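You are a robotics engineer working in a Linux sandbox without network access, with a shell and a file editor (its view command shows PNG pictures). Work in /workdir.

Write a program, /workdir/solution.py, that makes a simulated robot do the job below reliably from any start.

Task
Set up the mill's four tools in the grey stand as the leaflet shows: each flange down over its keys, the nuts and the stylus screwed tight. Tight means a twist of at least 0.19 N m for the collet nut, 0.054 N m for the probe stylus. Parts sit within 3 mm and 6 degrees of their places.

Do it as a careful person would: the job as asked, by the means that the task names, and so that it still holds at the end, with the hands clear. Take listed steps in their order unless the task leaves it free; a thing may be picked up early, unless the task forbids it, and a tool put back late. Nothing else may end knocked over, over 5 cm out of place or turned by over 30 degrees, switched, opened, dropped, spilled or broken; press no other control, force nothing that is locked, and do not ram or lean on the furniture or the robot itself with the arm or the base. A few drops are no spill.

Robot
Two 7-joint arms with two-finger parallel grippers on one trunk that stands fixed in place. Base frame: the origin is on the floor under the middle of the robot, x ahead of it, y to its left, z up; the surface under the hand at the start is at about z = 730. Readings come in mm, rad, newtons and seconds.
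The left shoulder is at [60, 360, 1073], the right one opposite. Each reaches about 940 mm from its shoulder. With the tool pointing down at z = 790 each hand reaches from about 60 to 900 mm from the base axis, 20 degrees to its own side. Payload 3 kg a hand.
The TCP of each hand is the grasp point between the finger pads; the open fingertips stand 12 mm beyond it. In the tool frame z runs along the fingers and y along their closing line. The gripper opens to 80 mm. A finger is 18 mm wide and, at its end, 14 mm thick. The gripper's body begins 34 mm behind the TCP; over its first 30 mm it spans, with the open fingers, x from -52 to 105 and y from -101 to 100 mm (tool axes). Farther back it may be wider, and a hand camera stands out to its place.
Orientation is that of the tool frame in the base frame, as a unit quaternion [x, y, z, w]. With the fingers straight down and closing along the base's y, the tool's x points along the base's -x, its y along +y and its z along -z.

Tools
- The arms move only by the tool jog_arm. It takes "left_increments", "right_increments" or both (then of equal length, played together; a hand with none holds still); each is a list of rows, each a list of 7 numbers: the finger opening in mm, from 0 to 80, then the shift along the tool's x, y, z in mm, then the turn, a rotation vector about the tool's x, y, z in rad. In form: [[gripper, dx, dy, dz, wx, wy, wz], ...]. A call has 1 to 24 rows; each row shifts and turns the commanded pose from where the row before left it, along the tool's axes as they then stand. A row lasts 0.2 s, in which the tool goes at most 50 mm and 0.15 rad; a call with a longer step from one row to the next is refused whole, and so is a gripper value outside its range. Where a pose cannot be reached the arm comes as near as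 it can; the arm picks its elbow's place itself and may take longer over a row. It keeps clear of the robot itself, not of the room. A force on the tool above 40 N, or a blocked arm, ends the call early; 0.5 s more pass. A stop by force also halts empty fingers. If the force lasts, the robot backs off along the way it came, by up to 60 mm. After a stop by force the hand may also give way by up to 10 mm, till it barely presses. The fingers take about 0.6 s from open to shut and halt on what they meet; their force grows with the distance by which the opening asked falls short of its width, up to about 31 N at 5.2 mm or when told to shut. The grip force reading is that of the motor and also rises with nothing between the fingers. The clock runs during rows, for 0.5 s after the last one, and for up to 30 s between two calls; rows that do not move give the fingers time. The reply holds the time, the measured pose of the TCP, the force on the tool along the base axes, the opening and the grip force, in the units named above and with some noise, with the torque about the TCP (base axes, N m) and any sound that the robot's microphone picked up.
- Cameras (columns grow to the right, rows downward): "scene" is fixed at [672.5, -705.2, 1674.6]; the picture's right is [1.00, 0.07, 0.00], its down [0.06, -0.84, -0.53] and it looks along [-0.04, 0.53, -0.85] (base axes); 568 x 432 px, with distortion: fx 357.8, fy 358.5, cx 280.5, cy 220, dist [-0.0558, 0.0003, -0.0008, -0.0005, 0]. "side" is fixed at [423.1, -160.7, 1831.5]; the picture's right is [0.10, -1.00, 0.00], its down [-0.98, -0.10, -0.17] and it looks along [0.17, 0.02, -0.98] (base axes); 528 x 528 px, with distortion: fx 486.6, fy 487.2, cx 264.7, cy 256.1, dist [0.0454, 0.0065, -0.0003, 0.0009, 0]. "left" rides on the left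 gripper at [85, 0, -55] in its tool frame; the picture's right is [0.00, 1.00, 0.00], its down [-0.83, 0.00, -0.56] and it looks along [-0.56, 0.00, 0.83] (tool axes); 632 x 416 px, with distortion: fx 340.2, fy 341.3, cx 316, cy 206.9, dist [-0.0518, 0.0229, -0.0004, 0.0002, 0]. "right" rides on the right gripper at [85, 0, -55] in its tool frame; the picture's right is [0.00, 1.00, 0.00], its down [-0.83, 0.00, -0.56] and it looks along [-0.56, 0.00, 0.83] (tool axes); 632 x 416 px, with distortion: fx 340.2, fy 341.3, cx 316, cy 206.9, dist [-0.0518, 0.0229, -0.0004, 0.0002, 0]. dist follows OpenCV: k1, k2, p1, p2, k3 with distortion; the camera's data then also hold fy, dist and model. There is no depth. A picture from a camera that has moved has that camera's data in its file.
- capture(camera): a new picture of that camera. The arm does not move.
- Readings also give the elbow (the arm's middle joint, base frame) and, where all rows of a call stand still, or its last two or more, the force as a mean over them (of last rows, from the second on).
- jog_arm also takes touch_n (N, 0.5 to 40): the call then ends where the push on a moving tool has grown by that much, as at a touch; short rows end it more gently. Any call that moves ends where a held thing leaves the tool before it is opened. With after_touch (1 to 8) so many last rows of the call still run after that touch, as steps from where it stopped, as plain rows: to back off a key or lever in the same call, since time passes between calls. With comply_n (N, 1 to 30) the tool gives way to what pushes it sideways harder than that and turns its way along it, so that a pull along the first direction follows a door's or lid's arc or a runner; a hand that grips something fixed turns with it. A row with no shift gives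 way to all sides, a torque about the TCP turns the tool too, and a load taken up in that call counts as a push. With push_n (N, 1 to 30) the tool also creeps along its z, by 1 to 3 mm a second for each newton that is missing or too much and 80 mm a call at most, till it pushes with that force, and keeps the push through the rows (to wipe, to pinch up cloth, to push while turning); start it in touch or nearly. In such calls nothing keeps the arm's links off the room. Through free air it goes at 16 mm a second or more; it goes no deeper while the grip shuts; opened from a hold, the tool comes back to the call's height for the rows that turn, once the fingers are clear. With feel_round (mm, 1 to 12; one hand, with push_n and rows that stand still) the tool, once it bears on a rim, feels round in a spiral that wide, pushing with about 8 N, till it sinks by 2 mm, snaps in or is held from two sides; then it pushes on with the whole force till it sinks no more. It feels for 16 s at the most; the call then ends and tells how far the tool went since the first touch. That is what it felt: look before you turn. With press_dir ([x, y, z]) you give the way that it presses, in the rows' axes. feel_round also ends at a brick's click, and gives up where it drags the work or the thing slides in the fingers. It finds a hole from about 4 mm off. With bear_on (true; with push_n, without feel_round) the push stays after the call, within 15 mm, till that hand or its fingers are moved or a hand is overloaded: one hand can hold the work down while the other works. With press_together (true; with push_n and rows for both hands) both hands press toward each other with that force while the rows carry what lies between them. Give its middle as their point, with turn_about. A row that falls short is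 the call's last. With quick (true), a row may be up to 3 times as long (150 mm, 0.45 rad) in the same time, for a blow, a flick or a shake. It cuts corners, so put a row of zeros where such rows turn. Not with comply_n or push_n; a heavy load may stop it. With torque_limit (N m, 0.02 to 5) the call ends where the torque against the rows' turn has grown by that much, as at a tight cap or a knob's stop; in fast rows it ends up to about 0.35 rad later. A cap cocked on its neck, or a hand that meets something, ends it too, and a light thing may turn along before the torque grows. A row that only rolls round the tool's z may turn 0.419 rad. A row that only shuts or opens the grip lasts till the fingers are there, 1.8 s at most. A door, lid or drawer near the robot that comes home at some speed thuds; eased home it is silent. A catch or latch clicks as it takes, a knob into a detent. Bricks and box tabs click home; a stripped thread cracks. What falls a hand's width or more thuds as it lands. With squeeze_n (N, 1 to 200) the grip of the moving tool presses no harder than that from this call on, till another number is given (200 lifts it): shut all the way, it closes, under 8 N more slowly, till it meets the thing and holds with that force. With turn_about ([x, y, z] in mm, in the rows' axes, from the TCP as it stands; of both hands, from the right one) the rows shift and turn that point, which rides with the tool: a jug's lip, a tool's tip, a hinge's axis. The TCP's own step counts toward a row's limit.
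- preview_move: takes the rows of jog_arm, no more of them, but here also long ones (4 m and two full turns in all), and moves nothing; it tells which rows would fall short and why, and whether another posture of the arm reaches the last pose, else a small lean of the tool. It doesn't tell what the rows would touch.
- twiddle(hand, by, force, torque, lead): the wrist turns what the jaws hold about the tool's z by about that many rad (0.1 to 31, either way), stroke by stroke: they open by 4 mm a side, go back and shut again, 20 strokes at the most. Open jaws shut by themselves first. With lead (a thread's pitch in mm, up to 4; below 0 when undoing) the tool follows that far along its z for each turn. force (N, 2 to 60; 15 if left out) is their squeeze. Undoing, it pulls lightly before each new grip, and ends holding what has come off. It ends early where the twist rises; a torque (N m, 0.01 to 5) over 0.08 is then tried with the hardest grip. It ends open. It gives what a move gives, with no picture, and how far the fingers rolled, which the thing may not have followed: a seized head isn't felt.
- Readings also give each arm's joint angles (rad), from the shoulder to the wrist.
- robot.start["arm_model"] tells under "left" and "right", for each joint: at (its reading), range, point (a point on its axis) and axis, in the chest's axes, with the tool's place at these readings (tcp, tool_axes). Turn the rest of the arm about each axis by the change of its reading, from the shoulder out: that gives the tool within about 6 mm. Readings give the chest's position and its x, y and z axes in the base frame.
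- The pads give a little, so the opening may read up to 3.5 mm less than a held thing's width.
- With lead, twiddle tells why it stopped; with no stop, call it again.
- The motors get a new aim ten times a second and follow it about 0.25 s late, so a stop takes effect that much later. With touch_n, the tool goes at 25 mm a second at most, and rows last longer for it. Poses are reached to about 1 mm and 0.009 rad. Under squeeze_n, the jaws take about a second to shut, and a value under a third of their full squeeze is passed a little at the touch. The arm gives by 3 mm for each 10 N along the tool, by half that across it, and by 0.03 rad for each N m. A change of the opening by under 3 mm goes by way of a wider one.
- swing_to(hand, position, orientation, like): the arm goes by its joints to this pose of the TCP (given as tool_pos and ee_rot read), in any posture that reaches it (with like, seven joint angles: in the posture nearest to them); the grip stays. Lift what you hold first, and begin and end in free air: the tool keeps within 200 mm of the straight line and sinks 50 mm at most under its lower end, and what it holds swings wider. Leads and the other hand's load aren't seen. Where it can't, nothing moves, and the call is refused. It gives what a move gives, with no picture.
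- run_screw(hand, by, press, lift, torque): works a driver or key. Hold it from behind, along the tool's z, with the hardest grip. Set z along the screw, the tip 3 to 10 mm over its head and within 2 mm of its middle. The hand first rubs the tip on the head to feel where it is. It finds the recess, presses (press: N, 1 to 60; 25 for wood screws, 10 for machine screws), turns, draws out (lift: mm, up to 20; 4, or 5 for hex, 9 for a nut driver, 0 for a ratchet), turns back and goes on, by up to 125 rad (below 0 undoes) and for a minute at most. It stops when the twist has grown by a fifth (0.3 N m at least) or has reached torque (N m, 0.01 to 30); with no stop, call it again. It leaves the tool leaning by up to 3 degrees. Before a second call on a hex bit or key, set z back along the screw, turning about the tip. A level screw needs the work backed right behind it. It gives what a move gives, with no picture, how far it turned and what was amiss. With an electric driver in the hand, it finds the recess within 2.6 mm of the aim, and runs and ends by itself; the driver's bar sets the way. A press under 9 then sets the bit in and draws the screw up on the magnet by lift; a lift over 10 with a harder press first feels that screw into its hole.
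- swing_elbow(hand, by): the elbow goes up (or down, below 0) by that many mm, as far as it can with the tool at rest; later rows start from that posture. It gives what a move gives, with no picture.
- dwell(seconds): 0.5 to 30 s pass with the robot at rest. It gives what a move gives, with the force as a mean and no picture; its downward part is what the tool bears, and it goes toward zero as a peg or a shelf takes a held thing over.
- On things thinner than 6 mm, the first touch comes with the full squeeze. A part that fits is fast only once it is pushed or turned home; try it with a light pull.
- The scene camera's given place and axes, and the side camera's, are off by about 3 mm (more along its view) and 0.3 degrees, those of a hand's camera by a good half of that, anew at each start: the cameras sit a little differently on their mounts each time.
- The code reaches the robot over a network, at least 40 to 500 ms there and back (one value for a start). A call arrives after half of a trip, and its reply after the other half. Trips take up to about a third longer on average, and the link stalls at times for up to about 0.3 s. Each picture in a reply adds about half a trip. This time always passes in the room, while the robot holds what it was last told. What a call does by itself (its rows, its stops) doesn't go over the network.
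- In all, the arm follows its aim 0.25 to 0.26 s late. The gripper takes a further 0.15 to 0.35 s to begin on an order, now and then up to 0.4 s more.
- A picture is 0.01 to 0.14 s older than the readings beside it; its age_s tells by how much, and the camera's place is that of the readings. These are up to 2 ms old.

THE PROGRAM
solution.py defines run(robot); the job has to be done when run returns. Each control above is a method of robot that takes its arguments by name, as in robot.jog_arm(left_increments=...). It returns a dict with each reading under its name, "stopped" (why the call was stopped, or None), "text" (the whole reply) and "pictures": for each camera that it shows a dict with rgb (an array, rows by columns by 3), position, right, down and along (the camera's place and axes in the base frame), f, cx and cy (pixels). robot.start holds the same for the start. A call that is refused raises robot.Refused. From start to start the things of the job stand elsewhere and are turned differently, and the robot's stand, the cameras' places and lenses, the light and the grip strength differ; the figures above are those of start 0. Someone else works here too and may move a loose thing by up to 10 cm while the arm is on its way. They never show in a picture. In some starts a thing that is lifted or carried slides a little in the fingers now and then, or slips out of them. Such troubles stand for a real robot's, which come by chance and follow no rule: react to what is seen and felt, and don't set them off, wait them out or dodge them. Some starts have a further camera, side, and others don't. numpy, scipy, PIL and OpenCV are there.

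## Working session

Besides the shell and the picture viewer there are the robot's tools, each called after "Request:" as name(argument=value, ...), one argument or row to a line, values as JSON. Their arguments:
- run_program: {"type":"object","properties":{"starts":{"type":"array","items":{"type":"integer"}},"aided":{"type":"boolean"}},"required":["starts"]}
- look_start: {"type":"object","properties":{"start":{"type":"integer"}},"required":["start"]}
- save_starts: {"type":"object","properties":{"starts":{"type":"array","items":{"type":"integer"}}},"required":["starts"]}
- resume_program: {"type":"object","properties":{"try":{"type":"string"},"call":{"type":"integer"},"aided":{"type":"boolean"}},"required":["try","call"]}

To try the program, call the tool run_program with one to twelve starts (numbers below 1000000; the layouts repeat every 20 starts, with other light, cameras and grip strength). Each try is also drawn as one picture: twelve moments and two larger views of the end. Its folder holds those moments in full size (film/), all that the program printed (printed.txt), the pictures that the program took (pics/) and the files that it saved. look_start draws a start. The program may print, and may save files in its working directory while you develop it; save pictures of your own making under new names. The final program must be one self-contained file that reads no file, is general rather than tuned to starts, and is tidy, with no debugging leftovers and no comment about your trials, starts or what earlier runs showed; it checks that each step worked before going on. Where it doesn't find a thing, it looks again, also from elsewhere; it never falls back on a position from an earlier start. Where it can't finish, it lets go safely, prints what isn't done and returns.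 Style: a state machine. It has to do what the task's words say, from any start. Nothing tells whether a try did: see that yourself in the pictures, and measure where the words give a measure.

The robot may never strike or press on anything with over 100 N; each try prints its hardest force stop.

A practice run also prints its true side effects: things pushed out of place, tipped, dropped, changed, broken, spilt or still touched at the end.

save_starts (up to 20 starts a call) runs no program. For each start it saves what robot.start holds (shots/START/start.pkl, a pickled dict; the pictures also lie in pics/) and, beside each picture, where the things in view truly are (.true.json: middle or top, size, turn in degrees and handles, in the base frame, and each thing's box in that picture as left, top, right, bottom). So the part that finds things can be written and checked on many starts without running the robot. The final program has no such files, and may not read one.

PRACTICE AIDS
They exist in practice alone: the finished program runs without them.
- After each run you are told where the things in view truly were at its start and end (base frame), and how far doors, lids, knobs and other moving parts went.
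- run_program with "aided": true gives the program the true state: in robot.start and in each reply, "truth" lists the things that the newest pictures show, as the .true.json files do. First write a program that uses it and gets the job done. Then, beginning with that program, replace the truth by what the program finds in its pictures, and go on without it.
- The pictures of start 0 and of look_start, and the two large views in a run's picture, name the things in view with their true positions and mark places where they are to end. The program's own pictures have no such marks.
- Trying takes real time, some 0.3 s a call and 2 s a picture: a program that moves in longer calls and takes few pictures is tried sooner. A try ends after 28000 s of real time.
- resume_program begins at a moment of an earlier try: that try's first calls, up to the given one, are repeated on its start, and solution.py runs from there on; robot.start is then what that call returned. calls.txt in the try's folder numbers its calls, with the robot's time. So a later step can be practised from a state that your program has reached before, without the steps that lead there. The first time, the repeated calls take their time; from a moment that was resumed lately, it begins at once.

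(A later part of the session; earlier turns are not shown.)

```bash
cd /workdir && cat src/c_pictures.py src/d_finding.py
```

```text
# ---------------------------------------------------------------- pictures

PAINTS = ("red", "green", "blue", "gold", "black", "steel", "slate", "white")


class Camera:
    """What is learnt about the hand camera: its white point and the errors of its stated place."""

    def __init__(self):
        self.white = np.full(3, 220.0)
        self.offset = np.zeros(3)
        self.mount = np.zeros(6)

    def align(self, views):
        """Ties the camera's stated places to the readings of the hand, which is what the arm is steered by."""
        self.offset = np.mean([to_base(view.hand, CAMERA_PLACE) - view.place for view in views], 0)

    def balance(self, views):
        pixels = np.concatenate([view.rgb[::2, ::2].reshape(-1, 3) for view in views])
        pale = pixels.min(1)
        self.white = pixels[pale >= np.percentile(pale, 97)].mean(0)
        for view in views:
            view.cache.clear()


class View:
    """One picture, with the maps that shapes are matched against."""

    def __init__(self, picture, camera, hand, opening):
        self.camera, self.hand, self.rgb, self.cache = camera, hand, picture["rgb"], {}
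        self.place = np.array(picture["position"], float)
        self.axes = np.array([picture["right"], picture["down"], picture["along"]], float)
        self.focal = np.array([picture["f"], picture.get("fy", picture["f"])])
        self.middle = np.array([picture["cx"], picture["cy"]])
        self.distortion = np.array(picture.get("dist", np.zeros(5)), float)
        self.clear = np.zeros(self.rgb.shape[:2], np.uint8)
        self.clear[3:-3, 3:-3] = 1
        for side in (-1, 1):
            for thickness, depths in ((14.5, (-7, 12.5)), (28, (-36, -7))):
                box = grid((-10, 10), side * (opening / 2 + np.array([-1, thickness])), depths)
                corners = self.project(to_base(hand, box), distort=False)
                cv2.fillConvexPoly(self.clear, cv2.convexHull(corners.round().astype(np.int32)), 0)

    def pose(self, mount=None):
        mount = self.camera.mount if mount is None else mount
        return self.place + self.camera.offset + mount[:3] @ self.axes, turned(mount[3:]) @ self.axes

    @property
    def eye(self):
        return self.pose()[0]

    def project(self, points, mount=None, distort=True):
        eye, axes = self.pose(mount)
        seen = (points - eye) @ axes.T
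        flat = np.clip(seen[..., :2] / np.maximum(seen[..., 2:], 1.0), -3, 3)
        if distort:
            k1, k2, p1, p2, k3 = self.distortion
            x, y = flat[..., 0], flat[..., 1]
            rr = np.minimum(x * x + y * y, 1.6)
            scale = 1 + rr * (k1 + rr * (k2 + rr * k3))
            flat = np.stack([x * scale + 2 * p1 * x * y + p2 * (rr + 2 * x * x),
                             y * scale + 2 * p2 * x * y + p1 * (rr + 2 * y * y)], -1)
        return flat * self.focal + self.middle

    def ground(self, pixels, height):
        """Where the rays through these pixels cross the given height."""
        eye, axes = self.pose()
        flat = ((pixels - self.middle) / self.focal).reshape(-1, 1, 2)
        flat = cv2.undistortPoints(flat, np.eye(3), self.distortion).reshape(-1, 2)
        rays = np.c_[flat, np.ones(len(flat))] @ axes
        return eye + rays * ((height - eye[2]) / np.minimum(rays[:, 2], -0.05))[:, None]

    def read(self, image, pixels):
        """The image's values at the nearest pixels; its border stands for what lies outside."""
        rows, columns = image.shape[:2]
        index = np.rint(pixels).astype(int)
        return image[np.clip(index[..., 1], 0, rows - 1), np.clip(index[..., 0], 0, columns - 1)]

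    def paint(self, name, points):
        pixels = self.project(points)
        return self.read(self.paints[..., PAINTS.index(name)], pixels) * self.read(self.clear, pixels)

    def cached(self, key, make):
        if key not in self.cache:
            self.cache[key] = make()
        return self.cache[key]

    @property
    def colours(self):
        return self.cached("colours", lambda: cv2.GaussianBlur(
            (self.rgb / self.camera.white).astype(np.float32), (0, 0), 0.7))

    @property
    def paints(self):
        """How well each pixel fits each paint, from 0 to 1."""
        def make():
            r, g, b = np.moveaxis(self.colours, -1, 0)
            value = self.colours.max(-1)
            scale = value + 0.04
            strength = (value - self.colours.min(-1)) / scale
            return np.stack([
                ramp((r - np.maximum(g, b)) / scale, 0.2, 0.38) * ramp((g - b) / scale, 0.22, 0.12),
                ramp((g - np.maximum(r, b)) / scale, 0.08, 0.25),
                ramp((b - r) / scale, 0.2, 0.36) * ramp((b - g) / scale, 0.08, 0.18),
                ramp((g - b) / scale, 0.29, 0.42) * ramp((r - g) / scale, -0.1, 0.0),
                ramp(value, 0.38, 0.22) * ramp(strength, 0.45, 0.25),
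                ramp(value, 0.2, 0.35) * ramp(strength, 0.4, 0.15),
                ramp((b - r) / scale, -0.03, 0.05) * ramp(value, 0.75, 0.6) * ramp(value, 0.12, 0.2),
                ramp(value, 0.33, 0.45) * ramp(strength, 0.26, 0.17) * ramp((b - r) / scale, 0.08, 0.03),
            ], -1)
        return self.cached("paints", make)

    def grain(self, blur):
        """Direction of the edges as (cos, sin) of twice their normal's angle, faded where they are faint."""
        def make():
            tone = cv2.GaussianBlur(np.sqrt(self.colours), (0, 0), blur)
            gx, gy = (cv2.Sobel(tone, cv2.CV_32F, *order, scale=0.125) for order in ((1, 0), (0, 1)))
            xx, yy, xy = (gx * gx).sum(-1), (gy * gy).sum(-1), (gx * gy).sum(-1)
            return np.stack([xx - yy, 2 * xy], -1) / (xx + yy + (0.03 / (blur + 0.5)) ** 2)[..., None]
        return self.cached(blur, make)

    def normals(self, points, tangents, mount=None):
        pixels = self.project(points, mount)
        along = unit(self.project(points + 0.2 * tangents, mount) - pixels)
        return pixels, np.stack([-along[..., 1], along[..., 0]], -1)

    def nearest_edges(self, pixels, normals, reach):
        """For each pixel: the offset along its normal to the likeliest edge, and how distinct that is."""
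        offsets = np.arange(-reach - 1.0, reach + 1.01, 0.25)
        where = (pixels[:, None] + offsets[:, None] * normals[:, None]).astype(np.float32)
        profile = cv2.remap(self.colours, where[..., 0], where[..., 1], cv2.INTER_CUBIC)
        slope = np.linalg.norm(profile[:, 4:] - profile[:, :-4], axis=-1) / np.sqrt(
            np.maximum(profile.mean((1, 2)), 0.1))[:, None]
        offsets = offsets[2:-2]
        before, peak, after = slope[:, :-2], slope[:, 1:-1], slope[:, 2:]
        merit = peak * ((peak >= before) & (peak > after)) * np.exp(-0.5 * (offsets[1:-1] / (0.7 * reach)) ** 2)
        best = (np.arange(len(pixels)), merit.argmax(1))
        bend = np.maximum(2 * peak[best] - before[best] - after[best], 1e-6)
        offset = offsets[1:-1][best[1]] + 0.25 * np.clip(0.5 * (after[best] - before[best]) / bend, -1, 1)
        return offset, ramp(peak[best], 0.015, 0.08) * (merit[best] > 0)


Fit = namedtuple("Fit", "frame mount support")


def fit_edges(outline, frame, views, slack, mount_slack=0.0, reaches=(4, 2.5, 2, 1.5, 1.5)):
    """Moves a rigid model until its edges lie on those of the pictures.

    outline(view, frame) gives the visible edges in the model's own frame. slack is how far each of the three
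    shifts and three turns (in that frame) may be off, 0 for not at all; mount_slack likewise for the camera.
    """
    slack = np.r_[slack, np.broadcast_to(mount_slack, 6)]
    free = np.flatnonzero(slack)
    mount = views[0].camera.mount

    def placed(state):
        return Fit(Frame(to_base(frame, state[:3]), turned(state[3:6]).T @ frame.axes), mount + state[6:], 0.0)

    def misses(state, matches):
        now = placed(state)
        return np.concatenate([((view.project(to_base(now.frame, points), now.mount) - goals) * normals).sum(1)
                               for view, points, goals, normals, _, _ in matches])

    state, support = np.zeros(12), 0.0
    for reach in reaches:
        now, matches = placed(state), []
        for view in views:
            edges = outline(view, now.frame)
            pixels, normals = view.normals(to_base(now.frame, edges.points), edges.tangents @ now.frame.axes, now.mount)
            use = (view.read(view.clear, pixels) > 0) & (edges.weights > 0)
            if use.any():
                offset, distinct = view.nearest_edges(pixels[use], normals[use], reach)
                matches.append((view, edges.points[use], pixels[use] + offset[:, None] * normals[use], normals[use],
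                                distinct, edges.weights[use]))
        if not matches:
            break
        distinct, weights = (np.concatenate([match[k] for match in matches]) for k in (4, 5))
        miss = misses(state, matches)
        slopes = np.stack([(misses(state + 1e-4 * np.eye(12)[k], matches) - miss) / 1e-4 for k in free], 1)
        for _ in range(6):
            trust = distinct * weights / (1 + (miss / (0.3 * reach)) ** 2)
            step = -np.linalg.solve(slopes.T @ (slopes * trust[:, None]) + np.diag(slack[free] ** -2.0),
                                    slopes.T @ (trust * miss) + state[free] / slack[free] ** 2)
            state[free] += step
            miss = miss + slopes @ step
        support = float(np.average(ramp(distinct, 0, 0.4) * ramp(np.abs(miss), 1.3, 0.7), weights=weights))
    return placed(state)._replace(support=support)


# ---------------------------------------------------------------- finding things

AREA = ((250.0, 1050.0), (-950.0, 550.0))


def plan_view(views, paint, height, cell):
    """The paint as it would lie at that height, seen from above; rows run along x, columns along y."""
    xs, ys = (np.arange(*span, cell) for span in AREA)
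    points = grid(xs, ys, [height])
    total = sum(view.paint(paint, points) for view in views)
    count = sum(view.read(view.clear, view.project(points)) for view in views)
    return (total / np.maximum(count, 1)).reshape(len(xs), len(ys)).astype(np.float32)


def find_fixture(fixture, views, bench):
    """Looks for a patch of the fixture's paint and size, and fits its outline. True if it is there."""
    cell, top = 4.0, bench + fixture.height
    painted = plan_view(views, fixture.paint, top, cell)
    brass = plan_view(views, "gold", top + 8, cell) if isinstance(fixture, Stand) else None
    offsets = cell * np.arange(-50, 51)
    best = (-np.inf, None)
    for yaw in range(0, 180, 3):
        axes = frame_along(UP, heading(yaw))
        local = (grid(offsets, offsets, [0.0]) @ axes.T).reshape(len(offsets), len(offsets), 3)[..., :2]
        beyond = (np.abs(local) - fixture.half).max(-1)
        inside, outside = (beyond < 0) & (beyond > -14), (beyond > 0) & (beyond < 14)
        score = cv2.filter2D(painted, -1, inside / inside.sum() - outside / outside.sum())
        if brass is not None:
            keys = (np.abs(local[..., None, :] - Stand.KEYS[:, :2]).max(-1) < 5).any(-1)
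            score += 0.5 * cv2.filter2D(brass, -1, keys / keys.sum())
        spot = np.unravel_index(score.argmax(), score.shape)
        if score[spot] > best[0]:
            best = score[spot], Frame(np.r_[np.array(AREA)[:, 0] + cell * np.array(spot), top], axes)
    fit = fit_edges(fixture.outline, best[1], views, (5, 5, 0, 0, 0, 0.05), reaches=(7, 5, 3, 2, 2))
    if best[0] > 0.3 and fit.support > 0.4:
        fixture.frame = fit.frame
    return fixture.frame is not None


def likeness(solid, centres, axes, views, floor, blur):
    """How much the pictures look like the solid at each of these poses, from 0 to about 1."""
    axes = np.broadcast_to(axes, centres.shape)
    feet = centres - axes * solid.length / 2
    total, shown = np.zeros(len(centres)), np.zeros(len(centres))
    for view in views:
        towards = unit(view.eye - centres)
        frames = frame_along(axes, towards)
        slants = 6 * np.rint(np.degrees(np.arccos(np.clip((axes * towards).sum(1), -1, 1))) / 6).astype(int)
        slants[view.read(view.clear, view.project(centres + axes * floor / 2)) == 0] = -1
        for slant in np.unique(slants[slants >= 0]):
            these = slants == slant
            points, tangents, patches = solid.look(slant, floor)
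            if not len(points):
                continue
            pixels, normals = view.normals(feet[these, None] + points @ frames[these], tangents @ frames[these])
            grain, clear = view.read(view.grain(blur), pixels), view.read(view.clear, pixels)
            nx, ny = normals[..., 0], normals[..., 1]
            edges = ((grain[..., 0] * (nx * nx - ny * ny) + grain[..., 1] * 2 * nx * ny) * clear).mean(1)
            paint = np.average([view.paint(name, feet[these, None] + spots @ frames[these]).mean(1)
                                for name, (spots, _) in patches.items()],
                               0, [weight for _, weight in patches.values()])
            total[these] += edges * (0.25 + 0.75 * paint)
            shown[these] += clear.mean(1)
    return total / (shown + 0.1)


Sighting = namedtuple("Sighting", "score foot axis floor")

# The slack of a fit: three shifts and three turns.
LOOSE, UPRIGHT, STANDING = (3, 3, 3, 0.1, 0.1, 0), (3, 3, 3, 0, 0, 0), (3, 3, 0, 0, 0, 0)
LYING, HELD = (0, 3, 3, 0.1, 0, 0), (0.1, 0.1, 3, 0, 0, 0)


def peaks(solid, centres, axes, scores, count):
    """The indices of the best poses that differ from each other."""
    axes, left, chosen = np.broadcast_to(axes, centres.shape), scores.copy(), []
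    while len(chosen) < count and left.max() > 0.05:
        chosen.append(left.argmax())
        near = np.linalg.norm(centres - centres[chosen[-1]], axis=1) < max(6.0, 0.4 * solid.radius)
        left[near & (axes @ axes[chosen[-1]] > 0.95)] = 0
    return chosen


def polish(solid, foot, axis, floor, views, slack):
    """Fits one pose to the pictures' edges, with that slack in a frame whose y is level."""
    def outline(view, frame):
        return solid.outline(to_local(frame, view.eye), floor)

    frame = fit_edges(outline, Frame(foot, frame_along(axis, UP)), views, slack).frame
    axis = frame.axes[2]
    score = likeness(solid, (frame.place + axis * solid.length / 2)[None], axis, views, floor, 0.7)[0]
    return Sighting(float(score), frame.place, axis, floor)


def sightings(solid, centres, axes, floor, views, slack, count):
    """The best fits that start from the likeliest of the given poses, best first."""
    if not len(centres):
        return []
    axes = np.broadcast_to(axes, centres.shape)
    scores = np.concatenate([likeness(solid, centres[k:k + 4000], axes[k:k + 4000], views, floor, 1.5)
                             for k in range(0, len(centres), 4000)])
    found = [polish(solid, centres[k] - axes[k] * solid.length / 2, axes[k], floor, views, slack)
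             for k in peaks(solid, centres, axes, scores, count)]
    return sorted(found, key=lambda sighting: -sighting.score)


def slot_bearing(foot, views):
    """The direction of the two drive slots in the flange of an upright holder."""
    angles = np.arange(0.0, 180.0, 0.5)
    walls = join_edges([line_edges((sign * 23.5, side * 8, 112.6), (sign * 29.5, side * 8, 112.6), 1.0)
                        for sign in (-1, 1) for side in (-1, 1)])
    frames = frame_along(UP, heading(angles))
    score = np.zeros(len(angles))
    for view in views:
        points = foot + walls.points @ frames
        beside = (-np.sign(walls.points[:, 1:2]) * [0, 1.5, 0]) @ frames
        inside, outside = (view.paint("steel", points + sign * beside) for sign in (1, -1))
        pixels, normals = view.normals(points, walls.tangents @ frames)
        grain = view.read(view.grain(0.7), pixels)
        nx, ny = normals[..., 0], normals[..., 1]
        edges = grain[..., 0] * (nx * nx - ny * ny) + grain[..., 1] * 2 * nx * ny
        score += (np.maximum(edges, 0) * np.maximum(outside - inside + 0.2, 0)).mean(1)
    return float(angles[ndimage.gaussian_filter1d(score, 3, mode="wrap").argmax()])


def rest_height(solid, axes):
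    """How high the solid's middle is when it touches a level surface with its axis in these directions."""
    sine = np.sqrt(np.maximum(1 - axes[:, 2:] ** 2, 0))
    return (solid.corners[:, 0] * sine - (solid.corners[:, 1] - solid.length / 2) * axes[:, 2:]).max(1)


def hunt(solid, spots, views, count, tries=8000):
    """Searches for the solid in any attitude over these points of the surface under it; best fits first."""
    random = np.random.default_rng(0)
    rise = random.choice([90.0, -90.0, 0.0, np.nan], tries, p=[0.1, 0.05, 0.55, 0.3])
    askew = np.isnan(rise)
    rise[askew] = random.uniform(-40, 85, askew.sum())
    axes = heading(random.uniform(0, 360, tries)) * np.cos(np.radians(rise))[:, None]
    axes[:, 2] = np.sin(np.radians(rise))
    centres = spots[random.integers(len(spots), size=tries)]
    centres[:, 2] += rest_height(solid, axes) + askew * random.uniform(-8, 12, tries)
    reach = np.linalg.norm(views[0].eye - spots.mean(0)) / views[0].focal[0]
    for blur, keep in ((3.0, 40), (2.0, 24), (1.5, 3 * count)):
        best = peaks(solid, centres, axes, likeness(solid, centres, axes, views, -1, blur), keep)
        if not best:
            return []
        jitter = random.normal(size=(2, len(best), 60, 3)) * np.linspace(0, 1.5, 60)[:, None] * blur * reach
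        centres = (centres[best, None] + jitter[0]).reshape(-1, 3)
        axes = unit(axes[best, None] + jitter[1] * 2 / solid.length).reshape(-1, 3)
    centres, axes = np.r_[centres, centres], np.r_[axes, -axes]
    return sightings(solid, centres, axes, -1, views, LOOSE, count)


def fluted_end_up(solid, sighting, views):
    """Whether a cutter's far end shows more pattern than its foot, as it does the right way round."""
    pattern = np.zeros(2)
    for view in views:
        frame = Frame(sighting.foot, frame_along(sighting.axis, view.eye - sighting.foot))
        for end, span in enumerate(((0.08, 0.4), (0.6, 0.92))):
            lines = solid.radius * heading(steps(-50, 50, 10))[:, None] + \
                    steps(*(solid.length * np.array(span)), 1.5)[:, None] * UP
            pixels = view.project(to_base(frame, lines))
            tone = np.sqrt(view.read(view.colours, pixels).mean(-1))
            pattern[end] += np.median(np.abs(tone[:, 2:] - tone[:, :-2]).mean(1))
    return pattern[1] > pattern[0]


def changes(view, earlier, height):
    """Marks the pixels that differ from an earlier picture taken from about the same place."""
    rows, columns = view.clear.shape
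    pixels = grid(np.arange(rows), np.arange(columns))[:, ::-1].astype(float)
    back = earlier.project(view.ground(pixels, height)).reshape(rows, columns, 2).astype(np.float32)
    before = cv2.remap(earlier.colours, back[..., 0], back[..., 1], cv2.INTER_LINEAR, borderMode=cv2.BORDER_REPLICATE)
    excess = np.maximum(view.colours - cv2.dilate(before, None), cv2.erode(before, None) - view.colours).max(-1)
    return cv2.morphologyEx((excess > 0.07) * view.clear, cv2.MORPH_OPEN, np.ones((2, 2), np.uint8))
```

```bash
cd /workdir && cat src/e_world.py src/f_arm.py
```

```text
# ---------------------------------------------------------------- the job's parts

class Kind(NamedTuple):
    """What there is to know about a sort of part. Heights on the part count from its foot."""
    name: str
    solid: Solid
    sink: float          # how deep it stands in the rack or tray
    grip: float          # height of the TCP for a grip from above
    width: float         # width at that grip
    body: tuple          # span of heights that a leaning hand may grip
    mouth: float         # heights of its foot above the stand's top: where it enters its place,
    touch: float         # where it comes to rest,
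    seat: float          # and where it ends
    hidden: float        # how much of it is then out of sight
    twist: float = 0.0   # N m that it has to be tightened with


def holder_kind(name, solid, width):
    return Kind(name, solid, 89, 141, width, (89, 113), 0, -89, -89, 89)


def collet_kind(paint, bore):
    return Kind(f"{paint} collet", collet_shape(paint, bore), 8, 35, 25, (21, 31), 58, 36, 36, 22.5)


def cutter_kind(name, paint, width, length, point):
    solid = cutter_shape(paint, width / 2, length, point)
    return Kind(name, solid, 20, length - 10, width, (30, length - point), 71, 36, 36, 35)


CHUCK_KIND, PROBE_KIND = holder_kind("chuck", CHUCK, 31.5), holder_kind("probe", PROBE, 43.5)
HOLDERS = (CHUCK_KIND, PROBE_KIND)
COLLETS = (collet_kind("red", 8), collet_kind("green", 6), collet_kind("blue", 4))
CUTTERS = (cutter_kind("end mill", "gold", 16, 74, 0.5), cutter_kind("chamfer mill", "black", 12, 70, 5.5),
           cutter_kind("drill", "steel", 8, 80, 2.6))
NUT_KIND = Kind("nut", NUT, 0, 25, 42, (1, 21), 57.4, 54, 48, 0, twist=0.19)
STYLUS_KIND = Kind("stylus", STYLUS, 7, 22, 14, (7, 21.5), 77, 72, 70, 7, twist=0.054)

# The leaflet's steps, as (kind of part, pocket).
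LEAFLET = ([(CHUCK_KIND, pocket) for pocket in range(3)] + [(PROBE_KIND, 3)]
           + [(kind, pocket) for row in (COLLETS, CUTTERS, [NUT_KIND] * 3) for pocket, kind in enumerate(row)]
           + [(STYLUS_KIND, 3)])


class Part:
    """One part and where it was last seen. `foot` is None while its place is not known."""

    def __init__(self, kind):
        self.kind, self.solid = kind, kind.solid
        self.foot, self.axis, self.floor = None, UP, -1
        self.slot = None
        self.pocket, self.placed, self.tight = None, False, False

    def seen_as(self, sighting):
        self.foot, self.axis, self.floor = sighting.foot, sighting.axis, sighting.floor

    def at(self, height):
        return self.foot + height * self.axis

    @property
    def middle(self):
        """The middle of what can be seen of it."""
        return self.at((self.solid.length + max(self.floor, 0)) / 2)

    def skin(self, spacing):
        return to_base(Frame(self.foot, frame_along(self.axis, heading(0))), self.solid.skin(spacing))


# ---------------------------------------------------------------- room to move

@functools.lru_cache(maxsize=None)
def hand_skin(opening):
    """Points on the outside of the hand and wrist, in the tool's frame."""
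    def slab(xs, ys, z, filled=False):
        points = grid(steps(*xs, 2.5), steps(*ys, 2.5), [z])
        return points if filled else points[np.isin(points[:, 0], xs) | np.isin(points[:, 1], ys)]

    slabs = []
    for z in steps(12, -34, 2.5):
        thickness = 14 + 13 * ramp(z, 2, -22)
        slabs += [slab((-9, 9), (side * opening / 2, side * (opening / 2 + thickness)), z, z == 12) for side in (-1, 1)]
    for z in steps(-34, -100, 2.5):
        half = 18.5 + 13 * ramp(z, -34, -85)
        slabs.append(slab((-half, half), (-102, 102), z, z == -34))
    for xs, front, back in (((-52, -25), -43, -80), ((70, 107), -45, -95), ((25, 70), -58, -95)):
        slabs += [slab(xs, (-18, 18), z, z == front) for z in steps(front, back, 2.5)]
    slabs += [circle_edges(z * UP, 48 + 17 * ramp(z, -130, -170), 5).points for z in steps(-100, -320, 5)]
    return np.concatenate(slabs)


def underside(points, pitch):
    """The lowest of these tool-frame points over each small square, for a hand at yaw 0 and this pitch."""
    points = points @ Pose(0, 0, pitch).axes
    points = points[points[:, 2].argsort()]
    return points[np.unique(np.rint(points[:, :2] / 2.5) @ [1000, 1], return_index=True)[1]]


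@functools.lru_cache(maxsize=None)
def hand_underside(opening, pitch):
    return underside(hand_skin(opening), pitch)


class Relief:
    """The height of whatever stands on each square millimetre of the bench."""
    CORNER = np.array(AREA)[:, 0]

    def __init__(self, heights):
        self.heights = heights

    @classmethod
    def cells(cls, points):
        cells = np.clip(np.rint(points[..., :2] - cls.CORNER), 0, np.ptp(AREA, axis=1) - 1).astype(int)
        return cells[..., 0], cells[..., 1]

    def at(self, points):
        return self.heights[self.cells(points)]

    def widened(self, margin):
        reach = np.arange(-int(margin), int(margin) + 1)
        return Relief(cv2.dilate(self.heights, (np.hypot(*np.meshgrid(reach, reach)) <= margin).astype(np.uint8)))

    def add(self, part):
        points = part.skin(0.7)
        np.maximum.at(self.heights, self.cells(points), points[:, 2])
        return self

    def lowest(self, pose, opening, load=None):
        """How low the TCP may go over the pose's spot. `load` is the tool-frame skin of what is held."""
        points = hand_underside(round(opening), round(pose.pitch))
        if load is not None:
            points = np.concatenate([points, load @ Pose(0, 0, pose.pitch).axes])
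        points = points @ np.array([heading(pose.yaw), heading(pose.yaw + 90), UP])
        return float((self.at(pose.place + points) - points[:, 2]).max())

    def room(self, pose, opening, load=None):
        return pose.place[2] - self.lowest(pose, opening, load)

    def above(self, pose, opening, margin, load=None):
        """The pose, raised if need be to keep that margin over everything, even what is between the fingers."""
        return pose.raised(max(0.0, margin - min(self.room(pose, gap, load) for gap in (0, opening))))

    def hides(self, point, radius, eye):
        """Whether something stands between the eye and a thing of that radius."""
        way = point + unit(eye - point) * steps(2 * radius + 5, np.linalg.norm(eye - point), 4)[:, None]
        return bool((self.at(way) > way[:, 2] + 1).any())


class World:
    """The bench with its fixtures and parts."""

    def __init__(self):
        self.bench = 730.0
        self.stand, self.rack, self.tray = Stand(), Fixture("gold", 84, 80, 94), Fixture("white", 94, 92, 24)
        self.parts = [Part(kind) for kind, _ in LEAFLET]

    @property
    def fixtures(self):
        return [fixture for fixture in (self.tray, self.rack, self.stand) if fixture.frame is not None]

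    def rest_on(self, bench):
        self.bench = bench
        for fixture in self.fixtures:
            fixture.frame.place[2] = bench + fixture.height

    def home(self, kind):
        return self.rack if kind in HOLDERS else self.tray

    def surface(self, points):
        """The points dropped onto the fixture or the bench under them."""
        heights = np.full(points.shape[:-1], self.bench)
        for fixture in self.fixtures:
            heights = np.where(fixture.covers(points), fixture.frame.place[2], heights)
        return np.concatenate([points[..., :2], heights[..., None]], -1)

    def relief(self, without=None):
        """The bench as the hand meets it. The leaflet's side and the bench's ends count as built up."""
        xs, ys = (np.arange(*span) for span in AREA)
        offsets = xs[:, None] - self.stand.frame.place[0], ys - self.stand.frame.place[1]
        along, behind = (axis[0] * offsets[0] + axis[1] * offsets[1] for axis in self.stand.frame.axes[:2])
        built_up = np.maximum(ramp(behind, 120, 310) * (abs(along) < 330), abs(along) > 650)
        relief = Relief((self.bench + 270 * built_up).astype(np.float32))
        for fixture in self.fixtures:
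            feet = [(fixture.corners((14, 14 * (fixture is self.rack))), self.bench + 7)] * (fixture is not self.tray)
            for corners, height in feet + [(fixture.corners(), fixture.frame.place[2])]:
                cv2.fillConvexPoly(relief.heights, np.stack(Relief.cells(corners)[::-1], 1).astype(np.int32), height)
        for part in self.parts:
            if part is not without and part.foot is not None:
                relief.add(part)
        return relief

    def taken(self, sighting, part):
        """Whether the sighting lies where another part is known to be."""
        middle = sighting.foot + sighting.axis * (part.solid.length + max(sighting.floor, 0)) / 2
        for other in self.parts:
            if other is not part and other.foot is not None and (other.pocket is None or other.pocket != part.pocket):
                along = np.clip((middle - other.foot) @ other.axis, 0, other.solid.length)
                if np.linalg.norm(middle - other.at(along)) < other.solid.radius * 0.8 + 2:
                    return True
        return False

    def lane(self, point):
        """The point of the free strip in front of the stand that lies nearest to this one."""
        return to_base(self.stand.frame, np.array([to_local(self.stand.frame, point)[0], -115, -self.stand.height]))

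    def centre(self, pocket):
        """The point of the stand's top that lies on the axis of what has been built in this pocket."""
        nominal = self.stand.pocket(pocket)
        feet = [part.foot for part in self.parts if part.placed and part.pocket == pocket]
        return np.r_[np.mean([nominal] + feet + feet[-1:], 0)[:2], nominal[2]]

    def news(self, view, earlier, radius):
        """The spots where something of that radius may lie that was not in the earlier picture."""
        changed = changes(view, earlier, self.bench + 20)
        for part in self.parts:
            if part.foot is not None:
                shown = part.skin(2)
                hull = cv2.convexHull(view.project(shown[shown[:, 2] > self.surface(shown)[:, 2] - 1]).astype(np.int32))
                cv2.fillConvexPoly(changed, hull, 0)
                cv2.polylines(changed, [hull], True, 0, 5)
        pixels, spots = np.argwhere(changed)[:, ::-1].astype(float), [np.zeros((0, 3))]
        for height in {self.bench, *(fixture.frame.place[2] for fixture in self.fixtures)} if len(pixels) else ():
            points = self.surface(view.ground(pixels, height + radius))
            spots.append(points[points[:, 2] == height])
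        return np.concatenate(spots)


# ---------------------------------------------------------------- the arm

class Trouble(Exception):
    """A step did not go as planned."""


class Dropped(Trouble):
    """The held part has left the fingers."""


def between(start, end, stride, turn=8.0):
    """Poses from just after `start` to `end`, at most `stride` mm and `turn` degrees apart."""
    shift, yaw, pitch = end.place - start.place, end.yaw - start.yaw, end.pitch - start.pitch
    count = max(1, math.ceil(max(np.linalg.norm(shift) / stride, math.hypot(yaw, pitch) / turn)))
    return [Pose(start.place + share * shift, start.yaw + share * yaw, start.pitch + share * pitch)
            for share in np.arange(1, count + 1) / count]


def rows_through(frame, poses, grip):
    rows = []
    for pose in poses:
        turn = Rotation.from_matrix(frame.axes @ pose.axes.T).as_rotvec()
        rows.append([round(float(value), 6) for value in (grip, *to_local(frame, pose.place), *turn)])
        frame = pose
    return rows


def yaw_range(place):
    """The yaws that the right wrist can take over this place."""
    middle = bearing(place - SHOULDER) + 42
    return middle - 146, middle + 146


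class Arm:
    """One arm. `aim` is its commanded pose, which rows count from; `frame` is the measured one."""
    STOPS = (("left the tool", "lost"), ("as much as was asked", "touch"), ("torque grew", "twist"))

    def __init__(self, robot, side):
        self.robot, self.side, self.reply = robot, side, robot.start
        self.grip, self.holding = 80.0, False
        self.aim, self.yaw = self.frame, 0.0

    def reading(self, name):
        return np.array(self.reply[f"{self.side}_{name}"], float)

    @property
    def frame(self):
        return Frame(self.reading("tool_pos"), Rotation.from_quat(self.reading("ee_rot")).as_matrix().T)

    @property
    def opening(self):
        return float(self.reading("opening"))

    @property
    def pose(self):
        axes = self.aim.axes
        pitch = round(math.degrees(math.atan2(-axes[0, 2], -axes[2, 2])), 6)
        return Pose(self.aim.place, self.yaw + wrap(bearing(axes[1]) - 90 - self.yaw), pitch)

    def jog(self, rows, **options):
        """Plays rows. Returns None, or why they ended early: lost, touch, twist or blocked."""
        self.reply = self.robot.jog_arm(**{f"{self.side}_increments": rows}, **options)
        if self.reply["stopped"] is None and "out of reach" not in self.reply["text"]:
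            return None
        return next((name for words, name in self.STOPS if words in self.reply["text"]), "blocked")

    def play(self, poses, about=None, **options):
        """Goes through the poses, a row each. `about` is a tool-frame point that the rows only turn around."""
        for first in range(0, len(poses), 24):
            batch, start = poses[first:first + 24], self.aim
            rows = rows_through(start, batch, self.grip)
            if about is not None:
                rows = [[row[0], 0.0, 0.0, 0.0, *row[4:]] for row in rows]
                options["turn_about"] = [float(value) for value in about]
            stop = self.jog(rows, **options)
            self.aim, self.yaw = batch[-1], batch[-1].yaw
            if stop or "push_n" in options:
                now = self.frame
                self.aim, self.yaw = now, max(batch, key=lambda pose: (pose.axes * now.axes).sum()).yaw
                if stop == "touch":
                    way = [start] + batch
                    k = min(range(len(batch)), key=lambda k: np.linalg.norm(way[k].place + way[k + 1].place - 2 * now.place))
                    line = unit(way[k + 1].place - way[k].place)
                    self.aim = batch[k].shifted(line * ((now.place - batch[k].place) @ line))
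            self.check_hold(stop)
            if stop:
                return stop
        return None

    def check_hold(self, stop):
        if self.holding and stop == "lost":
            self.jog([[0.0] * 7])
        if self.holding and self.opening < 2.5:
            self.holding = False
            raise Dropped("it slipped out of the fingers")

    def move(self, poses, **options):
        """As play, for a way that should be free."""
        stop = self.play(poses, **options)
        if stop:
            raise Trouble(f"the arm was stopped ({stop})")

    def feel(self, pose, force, stride=5.0):
        """Goes slowly to the pose. True if it touches something on the way."""
        stop = self.play(between(self.pose, pose, stride), touch_n=force)
        if stop not in (None, "touch"):
            raise Trouble(f"the arm was stopped ({stop})")
        return stop == "touch"

    def settle(self):
        """Takes out the offset of the measured place; right only after a gentle move through free air."""
        offset = self.frame.place - self.aim.place
        self.aim = Frame(self.aim.place + offset * (0.5 + 0.5 * ramp(np.abs(offset), 0.7, 1.5)), self.aim.axes)

    def open(self, opening):
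        self.grip, self.holding = float(min(opening, 80)), False
        self.jog([[self.grip] + [0.0] * 6])

    def shut(self, width):
        """Closes gently on a thing of that width, and then with the full force."""
        self.grip = 0.0
        if self.jog([[opening] + [0.0] * 6 for opening in (width + 3.0, width - 3.0, 0.0)]):
            self.jog([[0.0] * 7])
        self.holding = self.opening > 2.5

    def twist(self):
        """The torque about the vertical, averaged over a short rest."""
        readings = [self.reading("ft_torque")[2]]
        for _ in range(2):
            self.reply = self.robot.dwell(seconds=0.5)
            readings.append(self.reading("ft_torque")[2])
        return float(np.mean(readings))

    def can_reach(self, *poses):
        way = [self.pose]
        for pose in poses:
            way += between(way[-1], pose, 400, 60)
        try:
            reply = self.robot.preview_move(**{f"{self.side}_increments": rows_through(self.aim, way[1:], self.grip)})
        except self.robot.Refused:
            return False
        return "fall short" not in reply["text"]

    def look(self, camera):
        return View(self.robot.capture(camera=self.side)["pictures"][self.side], camera, self.frame, self.opening)
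```

```bash
cd /workdir && cat src/g_plans.py
```

```text
# ---------------------------------------------------------------- plans

def route(start, goals, relief, opening, load=None):
    """The corners of a way through the goals that keeps 15 mm over the relief; too low a goal is passed over."""
    corners = [start]
    for goal in goals:
        here = corners[-1]
        level = 15 + max(relief.lowest(pose, gap, load) for pose in [here] + between(here, goal, 8, 5) for gap in (0, opening))
        corners += [pose.raised(max(0.0, level - pose.place[2])) for pose in (here, goal)]
    return corners[1:] + [goals[-1]]


def viewpoint(point, yaw, distance, pitch=0.0):
    """The pose from which the camera has the point in the middle of its picture."""
    pose = Pose(point, yaw, pitch)
    return pose.shifted(-(CAMERA_PLACE + distance * CAMERA_AXIS) @ pose.axes)


def viewpoints(point, radius, relief, yaw, distance):
    """Two poses, the first near the given yaw, that show a thing from different sides."""
    roomy, options = relief.widened(12), []
    for turn in steps(*yaw_range(point), 15):
        for extra in range(0, 300, 15):
            pose = viewpoint(point, turn, distance + extra)
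            if roomy.room(pose, 80) > 15:
                break
        options.append((2 * extra + 1000 * relief.hides(point, radius, to_base(pose, CAMERA_PLACE)), pose))
    first = min(options, key=lambda option: option[0] + abs(option[1].yaw - yaw))[1]
    others = [option for option in options if 70 < abs(option[1].yaw - first.yaw) < 150]
    return first, min(others, key=lambda option: option[0] + abs(option[1].yaw - first.yaw) + abs(option[1].yaw) / 4)[1]


class Hold(namedtuple("Hold", "foot axis slot")):
    """Where a held part is in the tool's frame; `slot` is the bearing of its slots less the hand's yaw."""

    @classmethod
    def of(cls, hand, foot, axis, slot=None):
        """The fingers centre the part on their closing line."""
        return cls(to_local(hand, foot) * [1, 0, 1], unit(hand.axes @ axis * [1, 0, 1]), slot)

    @property
    def pitch(self):
        """The pitch of the hand that stands the part upright."""
        pitch = math.degrees(math.atan2(-self.axis[0], -self.axis[2]))
        return pitch if abs(pitch) > 1.5 else 0.0

    def pose(self, foot, yaw, pitch=None):
        pose = Pose(foot, yaw, self.pitch if pitch is None else pitch)
        return pose.shifted(-self.foot @ pose.axes)

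    def skin(self, solid):
        return to_base(Frame(self.foot, frame_along(self.axis, (0, 1, 0))), solid.skin(3))


Grip = namedtuple("Grip", "merit pose opening width hold")


def pad_chord(hold, span):
    """How much of that span of the part's heights lies between the pads."""
    points = hold.foot + np.arange(*span, 0.5)[:, None] * hold.axis
    return 0.5 * np.sum((np.abs(points[:, 0]) < 9) & (points[:, 2] > -6) & (points[:, 2] < 12))


def grips(part, relief, margin, leaning):
    """The grips that have room in the relief, best first: along the part's axis, or leaning across it."""
    kind, found = part.kind, []
    width = 2 * part.solid.radius if leaning else kind.width
    opening = min(80, width + 2 * margin + 3)
    if part.slot is not None and not leaning:
        yaws = part.slot + 15 + 30 * np.arange(-18, 18)
    else:
        yaws = bearing(part.axis) + 10 * np.arange(-45, 45)
    low, high = yaw_range(part.foot)
    for yaw in yaws[(low < yaws) & (yaws < high)]:
        askew = abs(part.axis @ heading(yaw + 90))
        along = math.degrees(math.atan2(-part.axis @ heading(yaw), part.axis[2]))
        merit, slot = -30 * askew - 0.005 * abs(yaw - 20), None if part.slot is None else part.slot - yaw
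        if askew > 0.2:
            continue
        if not leaning:
            pose = Pose(part.at(kind.grip), yaw, along)
            if -50 <= along <= 30 and relief.room(pose, opening) > 0.5:
                found.append(Grip(merit, pose, opening, width, Hold.of(pose, part.foot, part.axis, slot)))
            continue
        for pitch, height in grid(np.arange(-55.0, 31.0, 5), steps(kind.body[0] + 3, kind.body[1] + 6, 4)):
            pose = Pose(part.at(height), yaw, pitch)
            pose = pose.shifted(-5 * pose.axes[2])
            pose = pose.raised(max(0.0, 0.7 - relief.room(pose, opening)))
            hold = Hold.of(pose, part.foot, part.axis)
            chord = pad_chord(hold, kind.body)
            if chord >= 5:
                balance = abs(height - np.mean(kind.body))
                found.append(Grip(merit + min(chord, 12) - 0.05 * balance - 0.05 * abs(pitch), pose, opening, width, hold))
    return sorted(found, key=lambda grip: -grip.merit)


Landing = namedtuple("Landing", "yaw last_yaw short")


def shortfalls(relief, hold, foot, yaws, opening):
    """For each yaw: by how much the hand is kept from bringing the upright part's foot to this point."""
    return np.array([max(0.0, 1.8 - relief.room(hold.pose(foot, yaw), opening)) for yaw in yaws])


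def sweep(relief, hold, foot, opening, allowed):
    """The widest turn that the hand can make round the upright part, at most `allowed` mm too high."""
    yaws = steps(*yaw_range(foot), 4)
    short = shortfalls(relief, hold, foot, yaws, opening)
    runs, count = ndimage.label(short <= allowed)
    best = max((runs == run for run in range(1, count + 1)), default=None,
               key=lambda run: np.ptp(yaws[run]) - 0.2 * abs(yaws[run].mean()))
    if best is None or np.ptp(yaws[best]) < 45:
        return None
    return Landing(yaws[best].max(), yaws[best].min(), short[best].max())


def landing(relief, kind, hold, centre, key_bearing, opening):
    """How the hand can bring a part, held like this, to its place; None if it cannot."""
    foot = centre + kind.touch * UP
    if abs(hold.pitch) > 62:
        return None
    if kind.twist:
        return sweep(relief, hold, foot, opening, 0.0)
    low, high = yaw_range(centre)
    yaws = steps(low, high, 10) if hold.slot is None else key_bearing - hold.slot + 180 * np.arange(-4, 5)
    yaws = yaws[(low <= yaws) & (yaws <= high)]
    short = shortfalls(relief, hold, foot, yaws, opening)
    best = np.argmin(short + 0.02 * np.abs(yaws))
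    return Landing(yaws[best], yaws[best], short[best]) if short[best] < 12 else None


def screwing_holds(kind):
    """The grips for turning a part that stands on its thread, the handiest first."""
    for pitch in (0.0, -35.0, -40.0, 40.0):
        pose = Pose(UP * (kind.body[1] - 4 if pitch else kind.grip), 0.0, pitch)
        yield Hold.of(pose.shifted(-8 * pose.axes[2]) if pitch else pose, np.zeros(3), UP)


def laying(relief, world, part, hold, opening):
    """A pose that lays the held part on a free spot with its top towards the robot; None if there is none."""
    pitch, options = min((wrap(hold.pitch + side) for side in (-90, 90)), key=abs), []
    load, middle = hold.skin(part.solid), hold.foot + hold.axis * part.solid.length / 2
    for pocket in (2, 3, 1) if -65 < pitch < 42 else ():
        spot = world.lane(world.stand.pocket(pocket))
        for yaw in steps(*yaw_range(spot), 15):
            pose = Pose(spot, yaw, float(np.clip(pitch, -55, 30)))
            pose = pose.shifted(-middle @ pose.axes)
            pose = pose.raised(-relief.room(pose, opening, load))
            fall = to_base(pose, load)[:, 2].min() - world.bench
            if fall < 10:
                options.append((fall + 5 * (hold.axis @ pose.axes) @ world.stand.frame.axes[1], pose))
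    return min(options, key=lambda option: option[0])[1] if options else None
```

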